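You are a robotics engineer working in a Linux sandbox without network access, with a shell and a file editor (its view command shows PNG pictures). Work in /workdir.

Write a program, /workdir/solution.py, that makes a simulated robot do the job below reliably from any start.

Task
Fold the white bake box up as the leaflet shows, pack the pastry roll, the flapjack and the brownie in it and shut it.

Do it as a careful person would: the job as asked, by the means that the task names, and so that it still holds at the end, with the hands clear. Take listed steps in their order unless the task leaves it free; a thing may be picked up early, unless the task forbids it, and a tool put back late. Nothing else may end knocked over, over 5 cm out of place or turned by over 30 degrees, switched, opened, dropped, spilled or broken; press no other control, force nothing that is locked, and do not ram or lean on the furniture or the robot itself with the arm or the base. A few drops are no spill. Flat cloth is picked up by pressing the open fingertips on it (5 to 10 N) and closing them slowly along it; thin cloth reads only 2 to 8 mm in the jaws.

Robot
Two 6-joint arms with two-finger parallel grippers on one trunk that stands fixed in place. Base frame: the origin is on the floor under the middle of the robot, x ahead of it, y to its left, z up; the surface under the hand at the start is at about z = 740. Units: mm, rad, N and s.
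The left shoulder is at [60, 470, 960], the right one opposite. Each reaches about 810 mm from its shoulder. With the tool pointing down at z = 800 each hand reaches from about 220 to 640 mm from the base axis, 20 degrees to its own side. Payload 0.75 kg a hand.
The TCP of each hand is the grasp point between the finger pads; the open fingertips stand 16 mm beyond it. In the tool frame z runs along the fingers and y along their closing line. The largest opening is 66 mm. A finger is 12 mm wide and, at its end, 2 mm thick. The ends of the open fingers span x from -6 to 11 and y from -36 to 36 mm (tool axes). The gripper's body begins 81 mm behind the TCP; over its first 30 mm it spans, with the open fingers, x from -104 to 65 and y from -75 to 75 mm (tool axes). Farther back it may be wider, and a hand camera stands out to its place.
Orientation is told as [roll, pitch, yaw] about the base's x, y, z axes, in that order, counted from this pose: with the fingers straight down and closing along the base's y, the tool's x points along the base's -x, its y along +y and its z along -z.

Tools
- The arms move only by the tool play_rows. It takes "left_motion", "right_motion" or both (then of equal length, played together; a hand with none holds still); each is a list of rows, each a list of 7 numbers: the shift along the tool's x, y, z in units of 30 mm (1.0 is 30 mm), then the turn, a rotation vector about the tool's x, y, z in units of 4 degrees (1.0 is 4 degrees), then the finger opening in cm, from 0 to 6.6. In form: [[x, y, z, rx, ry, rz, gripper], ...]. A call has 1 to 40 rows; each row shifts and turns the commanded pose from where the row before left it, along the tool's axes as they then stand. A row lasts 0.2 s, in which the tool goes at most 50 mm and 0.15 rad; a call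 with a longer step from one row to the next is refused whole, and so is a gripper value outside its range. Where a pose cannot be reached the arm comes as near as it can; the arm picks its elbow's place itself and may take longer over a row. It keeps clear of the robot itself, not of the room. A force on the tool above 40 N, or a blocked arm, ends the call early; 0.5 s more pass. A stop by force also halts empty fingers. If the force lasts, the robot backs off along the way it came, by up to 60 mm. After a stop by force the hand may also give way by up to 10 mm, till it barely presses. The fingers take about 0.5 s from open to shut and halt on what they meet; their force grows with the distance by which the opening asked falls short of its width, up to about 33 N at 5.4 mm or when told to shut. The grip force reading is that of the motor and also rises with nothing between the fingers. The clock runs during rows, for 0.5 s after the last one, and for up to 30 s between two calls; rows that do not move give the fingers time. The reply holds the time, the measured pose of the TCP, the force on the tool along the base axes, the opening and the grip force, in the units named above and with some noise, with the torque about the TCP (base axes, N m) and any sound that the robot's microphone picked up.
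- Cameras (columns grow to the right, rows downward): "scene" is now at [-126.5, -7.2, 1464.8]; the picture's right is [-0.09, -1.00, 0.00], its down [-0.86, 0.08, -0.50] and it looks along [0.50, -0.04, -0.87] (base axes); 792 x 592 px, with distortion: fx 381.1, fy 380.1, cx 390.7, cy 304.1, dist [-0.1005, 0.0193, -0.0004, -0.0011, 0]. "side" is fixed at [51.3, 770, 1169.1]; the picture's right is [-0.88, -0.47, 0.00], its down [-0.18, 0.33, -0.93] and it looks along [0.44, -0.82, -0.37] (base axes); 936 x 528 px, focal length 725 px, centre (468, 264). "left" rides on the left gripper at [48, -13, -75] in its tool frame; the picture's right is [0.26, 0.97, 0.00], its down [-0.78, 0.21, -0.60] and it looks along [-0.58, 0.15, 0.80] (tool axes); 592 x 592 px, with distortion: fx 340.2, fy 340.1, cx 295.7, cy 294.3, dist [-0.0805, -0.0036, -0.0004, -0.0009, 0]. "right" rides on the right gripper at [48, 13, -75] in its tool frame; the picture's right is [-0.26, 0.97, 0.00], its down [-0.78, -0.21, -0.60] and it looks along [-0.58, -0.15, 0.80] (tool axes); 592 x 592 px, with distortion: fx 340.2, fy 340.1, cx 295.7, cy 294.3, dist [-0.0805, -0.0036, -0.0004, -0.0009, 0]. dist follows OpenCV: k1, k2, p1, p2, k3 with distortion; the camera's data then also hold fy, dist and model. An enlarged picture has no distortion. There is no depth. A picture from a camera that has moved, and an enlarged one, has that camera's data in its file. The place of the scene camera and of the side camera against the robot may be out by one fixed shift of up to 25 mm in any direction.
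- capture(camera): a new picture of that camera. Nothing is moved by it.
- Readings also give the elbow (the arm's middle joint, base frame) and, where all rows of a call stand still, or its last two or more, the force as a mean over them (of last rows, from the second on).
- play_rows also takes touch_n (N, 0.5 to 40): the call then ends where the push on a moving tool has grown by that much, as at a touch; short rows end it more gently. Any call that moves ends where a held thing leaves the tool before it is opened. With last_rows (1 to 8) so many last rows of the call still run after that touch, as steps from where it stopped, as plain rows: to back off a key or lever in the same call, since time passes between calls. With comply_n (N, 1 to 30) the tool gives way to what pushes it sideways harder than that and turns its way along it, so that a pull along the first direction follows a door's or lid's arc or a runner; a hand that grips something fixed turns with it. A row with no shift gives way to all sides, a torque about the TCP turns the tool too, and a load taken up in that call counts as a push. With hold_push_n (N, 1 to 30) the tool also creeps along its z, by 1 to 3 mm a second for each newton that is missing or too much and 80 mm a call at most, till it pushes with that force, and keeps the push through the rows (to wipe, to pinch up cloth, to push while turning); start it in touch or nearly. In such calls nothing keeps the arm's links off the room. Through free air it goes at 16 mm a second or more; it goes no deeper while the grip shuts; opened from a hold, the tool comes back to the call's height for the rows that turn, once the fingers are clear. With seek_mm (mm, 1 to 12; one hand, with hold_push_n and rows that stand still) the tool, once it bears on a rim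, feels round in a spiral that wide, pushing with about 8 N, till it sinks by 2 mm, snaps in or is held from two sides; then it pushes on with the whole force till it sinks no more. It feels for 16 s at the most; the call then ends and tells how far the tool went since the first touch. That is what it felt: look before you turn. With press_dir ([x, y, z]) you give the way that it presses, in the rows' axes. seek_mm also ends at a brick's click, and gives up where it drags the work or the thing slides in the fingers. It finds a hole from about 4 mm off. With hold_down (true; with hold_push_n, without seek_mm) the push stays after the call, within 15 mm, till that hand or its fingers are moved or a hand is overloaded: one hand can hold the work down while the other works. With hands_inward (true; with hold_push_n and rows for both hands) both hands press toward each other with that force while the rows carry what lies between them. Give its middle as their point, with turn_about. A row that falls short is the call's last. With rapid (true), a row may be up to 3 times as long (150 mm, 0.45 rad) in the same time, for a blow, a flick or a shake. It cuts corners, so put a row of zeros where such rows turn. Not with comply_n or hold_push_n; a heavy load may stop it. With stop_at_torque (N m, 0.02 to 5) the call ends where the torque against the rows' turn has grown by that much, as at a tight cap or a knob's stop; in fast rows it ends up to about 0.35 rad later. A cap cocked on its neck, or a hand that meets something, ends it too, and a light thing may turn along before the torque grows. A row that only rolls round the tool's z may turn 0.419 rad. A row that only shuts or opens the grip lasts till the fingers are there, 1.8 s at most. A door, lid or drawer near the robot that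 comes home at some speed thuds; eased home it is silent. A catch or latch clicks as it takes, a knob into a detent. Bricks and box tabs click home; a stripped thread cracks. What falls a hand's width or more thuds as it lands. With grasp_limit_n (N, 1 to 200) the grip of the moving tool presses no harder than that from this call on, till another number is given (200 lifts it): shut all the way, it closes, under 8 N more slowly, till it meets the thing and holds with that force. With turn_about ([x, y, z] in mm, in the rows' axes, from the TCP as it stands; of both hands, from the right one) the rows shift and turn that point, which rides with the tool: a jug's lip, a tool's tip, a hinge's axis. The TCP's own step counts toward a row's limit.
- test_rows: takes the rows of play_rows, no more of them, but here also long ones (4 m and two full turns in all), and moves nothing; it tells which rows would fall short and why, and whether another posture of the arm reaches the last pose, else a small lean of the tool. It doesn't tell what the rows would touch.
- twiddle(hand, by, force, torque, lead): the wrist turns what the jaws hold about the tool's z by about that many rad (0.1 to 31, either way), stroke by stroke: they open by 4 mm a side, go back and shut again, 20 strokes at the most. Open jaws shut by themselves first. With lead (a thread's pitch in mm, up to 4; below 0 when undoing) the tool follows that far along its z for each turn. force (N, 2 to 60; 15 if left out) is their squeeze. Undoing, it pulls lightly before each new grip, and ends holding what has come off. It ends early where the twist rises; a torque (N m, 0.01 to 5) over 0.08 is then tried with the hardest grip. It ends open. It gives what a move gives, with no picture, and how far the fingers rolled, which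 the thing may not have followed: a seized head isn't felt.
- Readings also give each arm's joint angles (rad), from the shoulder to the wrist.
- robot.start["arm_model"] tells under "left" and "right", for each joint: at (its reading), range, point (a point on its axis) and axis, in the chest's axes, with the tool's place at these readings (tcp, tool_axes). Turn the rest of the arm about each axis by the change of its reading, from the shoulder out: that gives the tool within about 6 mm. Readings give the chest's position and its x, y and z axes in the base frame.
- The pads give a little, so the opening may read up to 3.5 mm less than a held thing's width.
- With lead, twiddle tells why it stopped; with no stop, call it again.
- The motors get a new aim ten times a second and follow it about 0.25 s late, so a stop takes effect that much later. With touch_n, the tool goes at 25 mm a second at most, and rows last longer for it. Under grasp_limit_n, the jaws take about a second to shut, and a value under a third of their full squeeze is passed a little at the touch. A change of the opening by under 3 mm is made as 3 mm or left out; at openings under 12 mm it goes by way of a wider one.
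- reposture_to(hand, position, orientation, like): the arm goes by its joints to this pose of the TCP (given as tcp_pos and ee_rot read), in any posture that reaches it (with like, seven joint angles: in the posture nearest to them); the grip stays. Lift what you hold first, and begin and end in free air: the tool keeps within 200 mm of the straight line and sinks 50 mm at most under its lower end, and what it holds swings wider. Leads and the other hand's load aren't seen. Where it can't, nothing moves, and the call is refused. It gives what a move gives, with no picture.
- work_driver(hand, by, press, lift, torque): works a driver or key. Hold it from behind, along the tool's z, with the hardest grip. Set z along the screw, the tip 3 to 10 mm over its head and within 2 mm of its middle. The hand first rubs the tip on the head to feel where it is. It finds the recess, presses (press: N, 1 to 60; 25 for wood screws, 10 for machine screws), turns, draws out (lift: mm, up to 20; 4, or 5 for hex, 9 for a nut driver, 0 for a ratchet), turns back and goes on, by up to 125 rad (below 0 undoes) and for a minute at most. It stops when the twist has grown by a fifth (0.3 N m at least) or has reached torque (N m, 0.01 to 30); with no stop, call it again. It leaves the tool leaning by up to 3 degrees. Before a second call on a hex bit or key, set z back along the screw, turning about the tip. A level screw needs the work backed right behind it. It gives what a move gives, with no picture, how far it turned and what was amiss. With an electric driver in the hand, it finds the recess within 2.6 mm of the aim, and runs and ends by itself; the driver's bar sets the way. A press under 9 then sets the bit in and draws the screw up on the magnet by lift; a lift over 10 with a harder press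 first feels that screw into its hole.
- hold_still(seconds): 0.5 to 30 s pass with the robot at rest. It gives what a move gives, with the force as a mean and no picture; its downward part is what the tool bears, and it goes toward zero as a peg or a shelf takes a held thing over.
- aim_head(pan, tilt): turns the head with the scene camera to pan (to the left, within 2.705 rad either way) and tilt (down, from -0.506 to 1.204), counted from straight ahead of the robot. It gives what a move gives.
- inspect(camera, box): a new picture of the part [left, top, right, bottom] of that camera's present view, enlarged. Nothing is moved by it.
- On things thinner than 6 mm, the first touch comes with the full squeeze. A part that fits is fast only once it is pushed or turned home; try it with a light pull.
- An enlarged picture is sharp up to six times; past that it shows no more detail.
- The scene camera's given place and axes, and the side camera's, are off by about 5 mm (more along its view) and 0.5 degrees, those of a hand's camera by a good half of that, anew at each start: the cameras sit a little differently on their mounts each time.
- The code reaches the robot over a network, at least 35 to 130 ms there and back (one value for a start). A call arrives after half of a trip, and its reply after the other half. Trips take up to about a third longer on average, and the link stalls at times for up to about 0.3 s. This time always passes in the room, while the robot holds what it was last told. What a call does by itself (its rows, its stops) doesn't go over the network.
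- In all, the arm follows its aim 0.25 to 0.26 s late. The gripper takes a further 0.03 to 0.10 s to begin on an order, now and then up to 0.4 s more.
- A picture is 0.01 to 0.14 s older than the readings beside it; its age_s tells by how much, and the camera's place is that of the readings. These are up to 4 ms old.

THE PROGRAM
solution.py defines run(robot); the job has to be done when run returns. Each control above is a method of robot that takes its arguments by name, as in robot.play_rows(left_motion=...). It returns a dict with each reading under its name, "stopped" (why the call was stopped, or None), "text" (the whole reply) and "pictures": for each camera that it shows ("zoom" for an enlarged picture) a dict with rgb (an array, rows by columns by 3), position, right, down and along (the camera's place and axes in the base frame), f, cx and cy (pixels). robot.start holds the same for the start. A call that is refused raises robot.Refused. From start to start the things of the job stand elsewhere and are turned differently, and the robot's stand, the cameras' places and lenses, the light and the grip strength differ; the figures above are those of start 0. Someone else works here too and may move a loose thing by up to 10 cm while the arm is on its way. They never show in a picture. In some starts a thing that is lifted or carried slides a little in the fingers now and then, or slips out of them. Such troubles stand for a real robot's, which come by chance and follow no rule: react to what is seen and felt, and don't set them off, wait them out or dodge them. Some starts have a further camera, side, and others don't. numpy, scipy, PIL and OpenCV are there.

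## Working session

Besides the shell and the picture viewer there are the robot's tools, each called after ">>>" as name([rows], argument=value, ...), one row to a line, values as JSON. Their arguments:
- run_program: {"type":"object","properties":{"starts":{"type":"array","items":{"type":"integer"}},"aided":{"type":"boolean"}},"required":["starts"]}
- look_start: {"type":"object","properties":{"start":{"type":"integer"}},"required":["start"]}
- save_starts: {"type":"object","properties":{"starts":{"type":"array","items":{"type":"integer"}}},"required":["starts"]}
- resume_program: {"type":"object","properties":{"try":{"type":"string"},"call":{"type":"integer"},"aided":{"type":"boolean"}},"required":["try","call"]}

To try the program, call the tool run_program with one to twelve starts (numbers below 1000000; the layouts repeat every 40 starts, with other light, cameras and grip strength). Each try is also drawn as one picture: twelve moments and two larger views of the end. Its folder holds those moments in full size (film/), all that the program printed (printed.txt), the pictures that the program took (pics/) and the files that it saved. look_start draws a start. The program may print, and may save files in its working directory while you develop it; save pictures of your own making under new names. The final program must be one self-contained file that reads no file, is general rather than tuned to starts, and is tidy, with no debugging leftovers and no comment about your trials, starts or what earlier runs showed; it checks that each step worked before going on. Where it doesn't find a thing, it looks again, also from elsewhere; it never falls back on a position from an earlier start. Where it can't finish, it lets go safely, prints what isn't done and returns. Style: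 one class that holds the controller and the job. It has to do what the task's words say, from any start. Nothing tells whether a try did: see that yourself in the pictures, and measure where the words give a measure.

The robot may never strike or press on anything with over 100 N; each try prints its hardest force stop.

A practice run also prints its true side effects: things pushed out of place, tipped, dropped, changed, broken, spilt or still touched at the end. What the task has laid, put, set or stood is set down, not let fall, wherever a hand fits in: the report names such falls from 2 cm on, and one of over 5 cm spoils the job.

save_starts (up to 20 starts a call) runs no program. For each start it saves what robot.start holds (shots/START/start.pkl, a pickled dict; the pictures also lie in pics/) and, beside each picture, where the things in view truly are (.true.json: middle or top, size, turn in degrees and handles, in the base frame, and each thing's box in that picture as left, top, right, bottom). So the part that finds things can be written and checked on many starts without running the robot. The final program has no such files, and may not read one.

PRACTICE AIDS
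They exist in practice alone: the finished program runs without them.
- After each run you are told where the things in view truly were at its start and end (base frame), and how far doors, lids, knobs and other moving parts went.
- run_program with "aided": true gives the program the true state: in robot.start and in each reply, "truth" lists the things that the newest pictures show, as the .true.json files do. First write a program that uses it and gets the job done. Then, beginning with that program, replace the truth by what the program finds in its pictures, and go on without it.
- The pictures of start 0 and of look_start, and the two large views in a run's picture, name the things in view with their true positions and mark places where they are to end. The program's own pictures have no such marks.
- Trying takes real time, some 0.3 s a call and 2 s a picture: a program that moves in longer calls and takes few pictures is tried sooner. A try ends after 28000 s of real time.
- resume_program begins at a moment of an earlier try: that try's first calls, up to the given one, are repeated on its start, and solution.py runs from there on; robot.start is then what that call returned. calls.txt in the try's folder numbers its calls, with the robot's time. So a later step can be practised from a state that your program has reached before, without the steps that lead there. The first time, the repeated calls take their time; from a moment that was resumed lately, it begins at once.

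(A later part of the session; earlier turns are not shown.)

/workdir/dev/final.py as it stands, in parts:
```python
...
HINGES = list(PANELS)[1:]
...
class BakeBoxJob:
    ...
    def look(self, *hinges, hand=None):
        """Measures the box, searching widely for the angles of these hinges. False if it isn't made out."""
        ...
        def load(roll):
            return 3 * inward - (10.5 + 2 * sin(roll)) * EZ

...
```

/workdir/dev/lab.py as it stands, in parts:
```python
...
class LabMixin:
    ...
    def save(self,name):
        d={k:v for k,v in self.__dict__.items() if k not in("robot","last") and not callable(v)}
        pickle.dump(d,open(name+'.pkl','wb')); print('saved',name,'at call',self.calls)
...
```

```bash
cd /workdir && ./lg 073_start4 512 600 v | cut -c1-150 | grep -v -E "swing<|rise<|descend<" | head -40; echo; n=$(grep "=== 18" runs/071_start2/log.txt | tr -d '[' | cut -d']' -f1); ./lg 071_start2 $((n-1)) $((n+75)) v | cut -c1-150 | grep -v -E "swing<|rise<|descend<"
```

```text
[514] ~fold_over: | l -24,111,55 lag -1,-1,2 w56 g0
[518] ~fold_over: fr91 to40 in60 LFE103 RFE98 | l -24,56,58 lag 1,-1,12 w52 g0
[519] ~fold_over: fr84 to46 in73 LFE89 RS85 RFE89 | l -23,59,51 lag -3,4,-12 w38 g1
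[520] ~fold_over: fr89 to56 in101 | l -24,63,45 lag -5,4,-21 w27 g3
[522] ~fold_over: to64 in98 RS88 | l -24,59,41 lag -8,10,-28 w33 g0
[523] ~fold_over: in92 | l -25,58,31 lag -5,3,-16 w33 g0
[524] ~fold_over: in97 | l -25,61,20 lag -2,2,-10 w27 g2
[525] ~fold_over: TILT3 to69 in111 ba3 | l -25,70,22 lag -1,-0,-7 w8 g33
[526] ~fold_over: TILT3 | l -25,70,22 lag -1,-0,-6 w8 g33
[527] ~fold_over: TILT3 | l -25,70,22 lag -1,-0,-6 w8 g33
[528] ~squeeze<fold_over: TILT4 | l -25,70,22 lag -1,-1,-5 w9 g10
[529] ~push<fold_over: TILT2 | l -25,70,22 lag -4,1,-9 w9 g9
[530] ~push<fold_over: ba-0 | l -25,70,22 lag -7,3,-14 w9 g8
[531] ~push<fold_over: | l -25,70,22 lag -7,3,-16 w9 g9
[532] ~fold_over: TILT1 | l -25,70,22 lag -7,3,-14 w9 g8
[533] ~fold_over: TILT2 in108 | l -25,70,22 lag -6,2,-11 w14 g1
[534] ~fold_over: TILT2 to60 in94 ba2 | l -25,70,22 lag -3,1,-2 w45 g1
[535] ~fold_over: TILT3 | l -25,70,22 lag -2,0,-1 w45 g0
[546] look 1/1: to(62)
[546] * try (lock_front)
[546] * try (place)
[550] look r .96/.96: fr52(49) to44(62) in66(49)
[552] ~squeeze<carry_box: RS89 | r -95,0,31 lag 1,1,0 w2 g17
[553] ~carry_box: RFE87 | r -91,-6,31 lag 2,1,1 w2 g18
[554] ~squeeze<carry_box: RS83 RFE85 | r -95,-0,31 lag 2,1,1 w22 g0
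[559] look 1/1: fr(49) to(62) in(49)
[563] look r 1/1: in66(49)
[567] ~land<fold_over: | r -0,-100,3 lag 0,1,2 w56 g1
[568] look .99/.99: in(50)
[571] ~fold_over: | l -24,111,55 lag -1,0,-1 w58 g0
[575] ~fold_over: fr91 to41 in63 LFE93 RFE94 | l -24,56,58 lag 2,-0,1 w51 g1
[576] ~fold_over: fr84 in72 LFE89 RFE89 | l -23,59,51 lag -1,4,-9 w38 g2
[577] ~fold_over: fr88 to46 in98 RS85 | l -24,63,45 lag -3,3,-13 w27 g4
[579] ~fold_over: to63 RS88 | l -24,59,41 lag -8,10,-28 w33 g1
[580] ~fold_over: in94 | l -25,58,31 lag -6,5,-17 w33 g0
[581] ~fold_over: in97 | l -25,61,20 lag -5,1,-8 w28 g1
[582] ~fold_over: TILT3 fr90 to68 in112 ba3 | l -25,70,22 lag -3,0,-8 w8 g33
[583] ~fold_over: TILT3 | l -25,70,22 lag -2,0,-8 w8 g33
[584] ~fold_over: TILT3 | l -25,70,22 lag -2,0,-8 w8 g32
[585] ~squeeze<fold_over: TILT4 | l -25,70,22 lag -2,-0,-6 w9 g9

[1024] look .85/.85:
[1025] bakes pa -59,-11,6 (err 2,-2,4) fl 52,-7,-1 (err 1,-0,1) br 3,-4,-89 (err 3,2,1)
[1025] = end: ba31 fl57 LBE90 LW89 RS89 RBE89 RW90
[1025] === 18 shut the lid t=2337
[1025] * try (shut)
[1029] ~shut_lid: | l 0,77,40 lag 2,1,-1 w40 g0
[1034] ~shut_lid: | r 0,-234,72 lag 3,-1,0 w0 g21
[1038] ~shut_lid: li25 | r 0,-33,146 lag 1,-3,1 w0 g20
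[1039] ~shut_lid: ba90 li36 | r -0,-20,132 lag 3,-0,4 w0 g20
[1040] ~shut_lid: li47 | r -0,-9,115 lag 5,1,5 w0 g20
[1041] ~shut_lid: | r -0,-39,88 lag 2,1,3 w0 g21
[1042] ~shut_lid: | r -0,-64,70 lag 2,1,2 w62 g1
[1043] ~shut_lid: | r 0,-56,62 lag 3,-4,2 w63 g2
[1047] ~shut_lid: li57 | r -0,-53,60 lag 3,-3,-1 w63 g2
[1051] ~shut_lid: | l 0,75,124 lag 1,1,1 w40 g0
[1055] ~shut_lid: ba88 fl115 | l -0,54,98 lag -0,1,-1 w40 g0
[1056] ~shut_lid: fl112 | l 0,57,87 lag -1,1,-1 w40 g0
[1057] ~shut_lid: ba90 li60 fl117 | r -0,-51,57 lag 1,4,3 w62 g0
[1058] ~shut_lid: fl114 | l -0,60,75 lag 0,2,-2 w40 g0
[1059] ~shut_lid: fl111 | r -0,-50,55 lag 3,4,7 w62 g0
[1060] ~shut_lid: li62 fl113 | l 0,61,66 lag 2,2,-1 w40 g0
[1061] ~shut_lid: li64 | r 0,-48,53 lag 4,5,9 w62 g0
[1062] ~shut_lid: | l 0,62,63 lag 2,2,-4 w40 g0
[1063] ~shut_lid: li66 fl111 | r -0,-47,50 lag 5,4,12 w62 g0
[1064] ~shut_lid: fl106 | l 0,67,63 lag 2,5,-8 w40 g1
[1065] ~shut_lid: | r 0,-46,48 lag 7,5,17 w62 g0
[1066] ~shut_lid: fl52 | l -0,127,113 lag 0,1,1 w40 g0
[1067] ~shut_lid: li63 | r -0,-52,58 lag 4,3,6 w62 g1
[1068] ~shut_lid: ba58 li40 | r -0,-112,118 lag 0,2,1 w62 g0
[1078] look li .81/.80/.80: ba50 li37 fl52
[1078] * try (shut)
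[1082] ~shut_lid: | l -0,77,40 lag -0,2,-3 w40 g0
[1088] ~shut_lid: | r 0,-135,161 lag -1,7,-1 w0 g20
[1092] ~shut_lid: li52 | r -0,-16,136 lag 1,3,2 w0 g20
[1093] ~shut_lid: ba79 | r 0,-19,132 lag 1,3,3 w0 g20
[1094] ~shut_lid: ba84 li58 | r 0,-9,115 lag 1,2,3 w0 g20
[1095] ~shut_lid: li61 | r 0,-39,88 lag 1,0,3 w0 g20
[1096] ~shut_lid: li57 | r 0,-64,70 lag 2,-0,2 w62 g0
[1097] ~shut_lid: ba90 li48 | r -0,-56,62 lag 4,-5,1 w62 g2
```

```bash
cd /workdir && ls runs/073_start4/film | head -20; python - <<'E'
from PIL import Image
import glob
fs=sorted(glob.glob('runs/073_start4/film/*'))
im=Image.open('runs/073_start4/film.png'); print(im.size)
E
```

```text
00_1057s.png
01_1119s.png
02_1181s.png
03_1181s.png
04_1249s.png
05_1318s.png
06_1392s.png
07_1473s.png
08_1551s.png
09_1551s.png
10_1641s.png
11_1700s.png
(1280, 1000)
```

View /workdir/runs/073_start4/film.png

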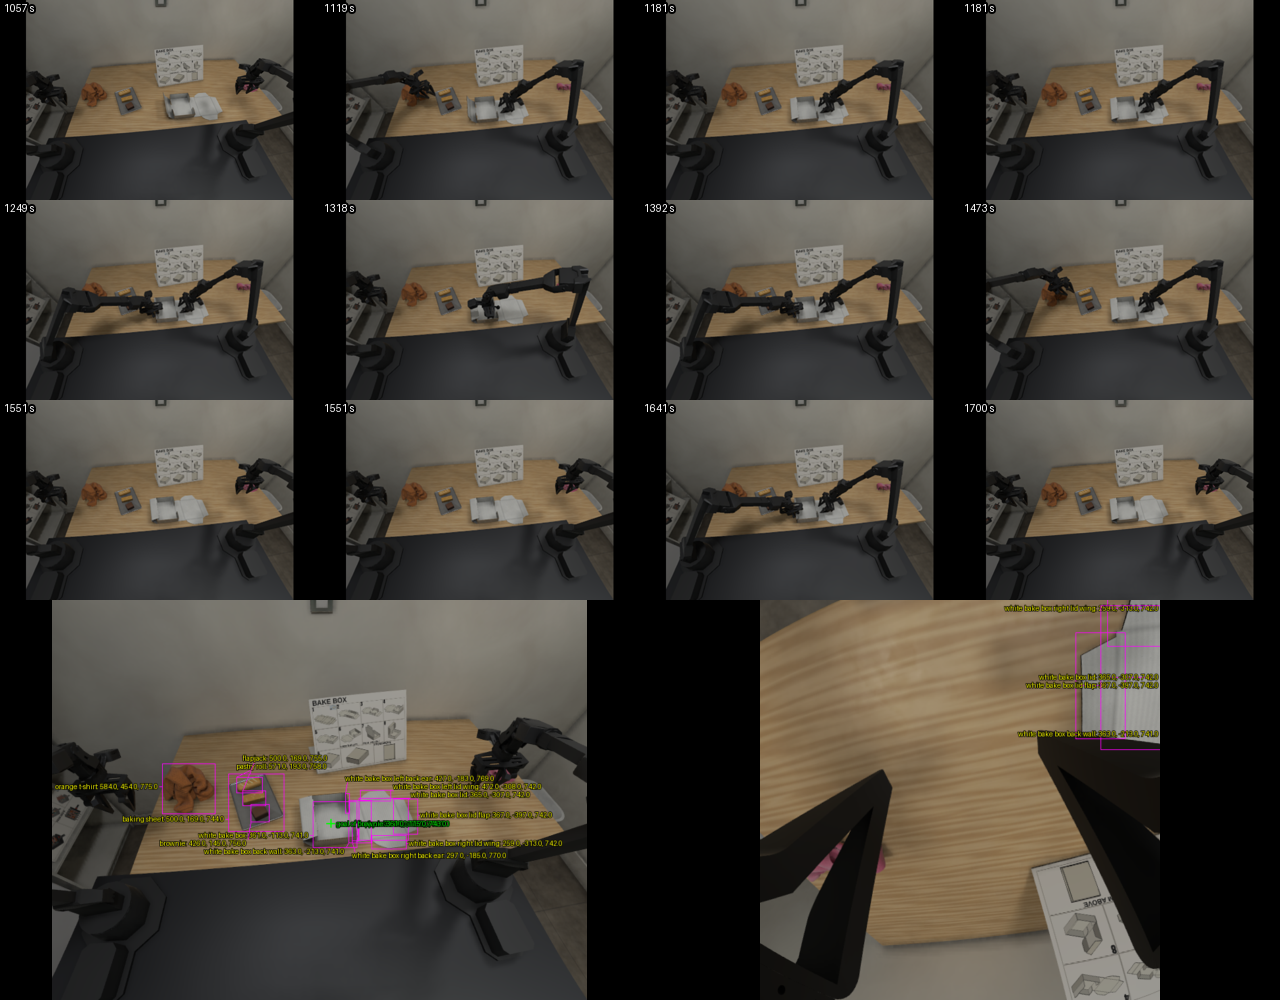

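```bash
cd /workdir && python - <<'E'
from PIL import Image
im=Image.open('runs/073_start4/film/04_1249s.png'); print(im.size)
w,h=im.size
a=im.crop((int(w*.33),int(h*.35),int(w*.75),int(h*.68)))
im=Image.open('runs/073_start4/film/06_1392s.png')
b=im.crop((int(w*.33),int(h*.35),int(w*.75),int(h*.68)))
o=Image.new('RGB',(a.width*2,a.height)); o.paste(a,(0,0)); o.paste(b,(a.width,0))
o=o.resize((1400,int(1400*o.height/o.width)),Image.LANCZOS).point(lambda v:min(255,int((v/255)**0.6*300))); o.save('v/a.png')
E
ls start0/pics
```

```text
(640, 400)
000_left.json
000_left.png
000_right.json
000_right.png
000_scene.json
000_scene.png
000_side.json
000_side.png
```

View /workdir/v/a.png

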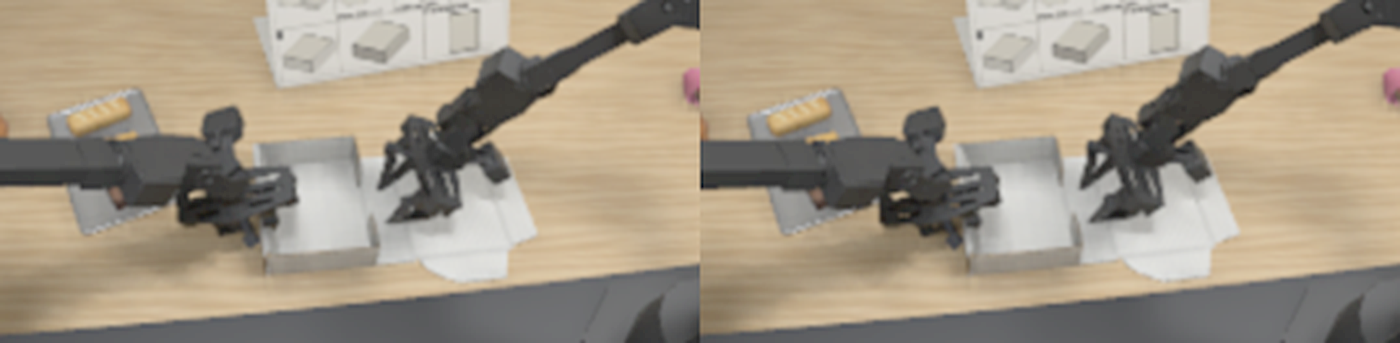

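```bash
cd /workdir && n=$(grep "=== 18" runs/071_start34/log.txt | tr -d '[' | cut -d']' -f1); ./lg 071_start34 $((n+8)) $((n+62)) v | cut -c1-120 | grep -v -E "swing<|rise<|descend<"; ./lg 071_start2 1078 1330 | cut -c1-150; ./lg 071_start2 1099 1130 v | cut -c1-120| grep -v -E "swing<|rise<|descend<"; ls runs/071_start2/pics | tail -32 | tr '\n' ' '
```

```text
[904] ~shut_lid: | r 0,-233,73 lag 2,-2,-3 w0 g23
[908] ~shut_lid: ba90 li23 | r 0,-33,146 lag -0,-1,-1 w0 g22
[909] ~shut_lid: li34 | r 0,-20,132 lag -0,-0,-0 w0 g23
[910] ~shut_lid: li46 | r -0,-9,115 lag 1,0,1 w0 g23
[911] ~shut_lid: | r -0,-39,88 lag -1,1,0 w0 g22
[912] ~shut_lid: | r 0,-64,70 lag -1,2,1 w63 g0
[913] ~shut_lid: li49 | r 0,-56,62 lag -1,0,-0 w63 g1
[917] ~shut_lid: li52 | r -0,-53,60 lag 2,-2,2 w62 g0
[919] ~shut_lid: li56 | l 0,75,124 lag -1,1,0 w40 g0
[923] ~shut_lid: ba88 li60 fl102 | l -0,54,98 lag 0,1,1 w40 g0
[924] ~shut_lid: fl105 | l 0,57,87 lag -0,-1,2 w40 g0
[925] ~shut_lid: li65 | r 0,-51,57 lag 2,-1,1 w62 g0
[926] ~shut_lid: | l 0,60,75 lag -0,-1,1 w40 g0
[927] ~shut_lid: li71 | r 0,-50,55 lag 2,-1,1 w62 g0
[928] ~shut_lid: | l -0,61,66 lag 1,-0,-0 w40 g0
[929] ~shut_lid: ba87 li77 | r -0,-48,53 lag 2,-1,2 w62 g0
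[930] ~shut_lid: fl101 | l -0,62,63 lag 1,-0,-0 w40 g0
[931] ~shut_lid: li82 | r 0,-47,50 lag 2,-2,2 w62 g0
[932] ~shut_lid: fl93 | l -0,67,63 lag 1,-2,2 w40 g0
[933] ~shut_lid: li84 | r -0,-46,48 lag 3,-1,4 w62 g0
[934] ~shut_lid: RW88 | l -0,127,113 lag -1,-2,3 w40 g0
[935] ~shut_lid: | r -0,-52,58 lag 0,1,-0 w62 g0
[936] ~shut_lid: | r -0,-112,118 lag 1,1,-1 w62 g0
[946] look li .96/.97/.97: ba87 li(84) fl(88) RW88(92)
[946] * try (shut)
[950] look r .98/.98: fl92(88) RW88(92)
[952] ~press_lid: li93 fl87 | r -0,50,54 lag -1,1,-1 w50 g0
[1078] look li .81/.80/.80: box 356,-119,20 err 2,-2,0.6 ba50 li37 fl52
[1078] * try (shut)
[1132] look li .79/.81/.78: box 354,-106,21 err 2,-2,0.2 ba49(54) li37(32) LBE(91)
[1132] * try (shut)
[1132] * try (place)
[1137] look r .74/.74: box 354,-106,21 err 2,-2,0.4
[1146] look .81/.81: box 354,-135,21 err 2,-1,0.3
[1198] look li .59/.59/.58/.60/.60/.60: box 359,-130,20 err 2,-1,0.2 li40(38) fl35(62)
[1198] * try (shut)
[1216] STOP stopped in row 2 (right hand): the force on the tool passed its limit at 40 N (the readings are from after the stop); the commanded pose i
[1218] TROUBLE stopped in row 2 (right hand): the force on the tool passed its limit at 40 N (the readings are from after the stop); the commanded pos
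[1232] look ba li fl .74/.74/.75: box 362,-127,19 err 2,-1,0.2 fl38(40)
[1232] * try (shut)
[1253] STOP stopped in row 2 (right hand): the force on the tool passed its limit at 40 N (the readings are from after the stop); the commanded pose i
[1255] TROUBLE stopped in row 2 (right hand): the force on the tool passed its limit at 40 N (the readings are from after the stop); the commanded pos
[1269] look ba li fl .72/.72/.76: box 364,-124,19 err 1,-1,0.2
[1269] * try (shut)
[1323] look li .53/.67/.67/.67/.67/.67: box 363,-106,20 err 2,-1,0.0 fl46(61) LW(91)
[1101] ~shut_lid: li60 | r -0,-53,60 lag 0,-4,-3 w63 g2
[1105] ~shut_lid: li56 | l 0,75,127 lag 1,2,-1 w40 g0
[1109] ~shut_lid: fl116 | l 0,54,98 lag 1,1,-1 w40 g0
[1110] ~shut_lid: fl112 | l -0,57,87 lag 2,2,-1 w40 g0
[1111] ~shut_lid: | r 0,-51,57 lag 2,3,6 w62 g0
[1112] ~shut_lid: ba88 li59 fl103 | l 0,60,75 lag 1,3,-1 w40 g0
[1113] ~shut_lid: ba90 | r 0,-50,55 lag 3,4,9 w62 g0
[1114] ~shut_lid: li62 fl106 | l 0,61,66 lag 2,2,-1 w40 g0
[1115] ~shut_lid: li63 | r -0,-48,53 lag 3,5,11 w62 g0
[1116] ~shut_lid: | l -0,62,63 lag 3,3,-4 w40 g0
[1117] ~shut_lid: li66 | r -0,-47,50 lag 4,4,14 w62 g0
[1118] ~shut_lid: fl103 | l 0,67,63 lag 3,4,-7 w40 g1
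[1119] ~shut_lid: | r 0,-46,48 lag 6,4,19 w62 g0
[1120] ~shut_lid: fl52 | l 0,127,113 lag 0,1,1 w40 g0
[1121] ~shut_lid: li64 | r 0,-52,58 lag 3,2,5 w62 g0
[1122] ~shut_lid: ba58 li40 | r 0,-112,118 lag 1,2,3 w62 g0
879_zoom.json 879_zoom.png 880_right.json 880_right.png 895_zoom.json 895_zoom.png 896_right.json 896_right.png 910_zoom.json 910_zoom.png 911_right.json 911_right.png 927_zoom.json 927_zoom.png 928_right.json 928_right.png 945_zoom.json 945_zoom.png 946_right.json 946_right.png 957_zoom.json 957_zoom.png 958_right.json 958_right.png 962_zoom.json 962_zoom.png 963_right.json 963_right.png 973_zoom.json 973_zoom.png 982_zoom.json 982_zoom.png 
```

```bash
cd /workdir && python - <<'E'
import sys,glob,pickle,re; sys.path.insert(0,'dev')
from final import *
for s in (2,3,25,34,39):
    print('start',s)
    old=None
    for f in sorted(glob.glob(f'runs/071_start{s}/look*.pkl'),key=lambda f:int(re.findall(r'look(\d+)',f)[0])):
        d=pickle.load(open(f,'rb')); t=dict(zip(HINGES,d['true'][3:])); e=dict(zip(HINGES,d['after'][3:]))
        v=np.array([t['right wing'],t['left wing']])
        if t['right wing']>60 and (old is None or np.abs(v-old).max()>0.4):
            print('  ',re.findall(r'look(\d+)',f)[0],v,'est',round(e['right wing']),round(e['left wing']),'sides',t['right side'],t['left side'],'ba',t['back']); old=v
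E
grep -h -A14 "=== 14" runs/071_start2/log.txt | head -3;  ./lg 071_start2 850 935 v | grep -E "raise_back|look" | cut -c1-140
```

```text
start 2
   598 [84.8  0.3] est 85 0 sides 89.3 89.3 ba -0.0
   705 [90.9  0.7] est 91 0 sides 89.2 nan ba -0.0
   738 [90.8  2.7] est 91 4 sides nan 89.2 ba -0.0
   756 [90.8 24.9] est 91 26 sides nan 89.2 ba 0.0
   776 [90.7 55.9] est 91 55 sides nan 89.2 ba -0.0
   788 [90.6 84.3] est 91 84 sides nan 89.2 ba -0.1
   803 [90.5 92.8] est 91 92 sides nan 89.2 ba -0.0
   937 [90.4 88.6] est 90 89 sides 89.2 nan ba 31.3
   1198 [90.  88.5] est 89 89 sides 89.1 nan ba 50.0
   1232 [89.6 88.9] est 89 90 sides nan nan ba 50.3
start 3
   593 [85.6  0.3] est 85 0 sides 89.3 89.2 ba -0.1
   606 [95.3  0.4] est 95 0 sides 89.3 89.2 ba -0.1
   642 [95.2 16.3] est 95 16 sides 89.3 89.2 ba -0.0
   658 [95.1 42. ] est 95 42 sides 89.3 89.2 ba -0.0
   670 [95.1 86.9] est 95 86 sides 89.3 89.2 ba 0.0
   685 [95.  95.2] est 95 95 sides 89.2 89.2 ba -0.0
   775 [95.  89.8] est 95 89 sides 89.2 nan ba 31.6
   924 [87.6 89.8] est 95 89 sides 89.2 89.2 ba nan
start 25
   506 [77.2  1.4] est 77 0 sides nan nan ba 0.0
   526 [88.   1.3] est 88 0 sides 89.2 nan ba -0.0
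   558 [92.9  1.3] est 93 0 sides 89.2 89.2 ba -0.0
   591 [92.8 18.8] est 93 18 sides 89.2 89.2 ba -0.0
   610 [92.7 41.8] est 93 41 sides 89.2 89.2 ba -0.0
   622 [92.7 86.6] est 93 86 sides 89.2 89.2 ba 0.0
   638 [92.6 95.7] est 93 95 sides 89.2 89.2 ba -0.0
   772 [92.5 89.4] est 92 89 sides 89.2 nan ba 33.0
   953 [87.7 89.4] est 92 89 sides 89.2 89.2 ba nan
start 34
   597 [85.   0.5] est 85 0 sides 89.3 89.3 ba -0.0
   612 [92.8  0.7] est 93 0 sides 89.3 89.3 ba -0.0
   657 [92.6  3.2] est 93 4 sides 89.3 89.3 ba -0.0
   673 [92.6 31.5] est 93 32 sides 89.3 89.3 ba -0.0
   685 [92.5 87.3] est 93 87 sides 89.3 89.3 ba 0.0
   698 [92.5 98.6] est 93 98 sides 89.3 89.3 ba -0.1
   805 [92.4 90.7] est 92 91 sides 89.3 nan ba 31.6
   950 [87.7 90.6] est 92 90 sides 89.2 89.2 ba nan
start 39
   549 [84.7  0.5] est 84 0 sides 89.3 89.2 ba 0.0
   562 [90.6  0.7] est 90 0 sides 89.3 nan ba -0.0
   596 [90.5 17.3] est 91 17 sides 89.2 89.2 ba -0.0
   613 [90.4 30.2] est 90 32 sides nan 89.2 ba -0.0
   625 [90.4 87.3] est 90 87 sides 89.2 89.2 ba 0.0
   641 [90.3 97.5] est 90 97 sides nan 89.2 ba -0.0
   735 [90.2 89.5] est 89 92 sides 89.2 nan ba 32.2
   1020 [89.7 90.1] est 89 91 sides 89.3 nan ba 49.4
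[896] === 14 raise the back wall t=1973
[896] * try (raise_back)
[896] * try (place)
[866] look fl r .93/.93/.93: fl14(11)
[884] look fl r .93/.93/.94: fl44
[896] look fl r .93/.93/.93: fl57
[896] * try (raise_back)
[901] look r .92/.92:
[910] look .97/.96:
[919] look .96/.96:
[922] ~raise_back: | r 86,-195,23 lag 3,-3,2 w30 g0
[923] ~squeeze<raise_back: LW91 | r 86,-195,23 lag 2,-2,-1 w2 g12
[924] ~raise_back: ba71 li4 | r 86,-86,124 lag 1,-3,-1 w2 g12
[926] ~raise_back: ba35 li6 LW89 | r 86,-156,93 lag 2,-0,0 w2 g12
[927] ~squeeze<raise_back: ba31 li-0 | r 86,-156,93 lag 2,-0,0 w26 g0
[928] ~raise_back: | r 86,-159,183 lag -0,1,-3 w26 g0
```

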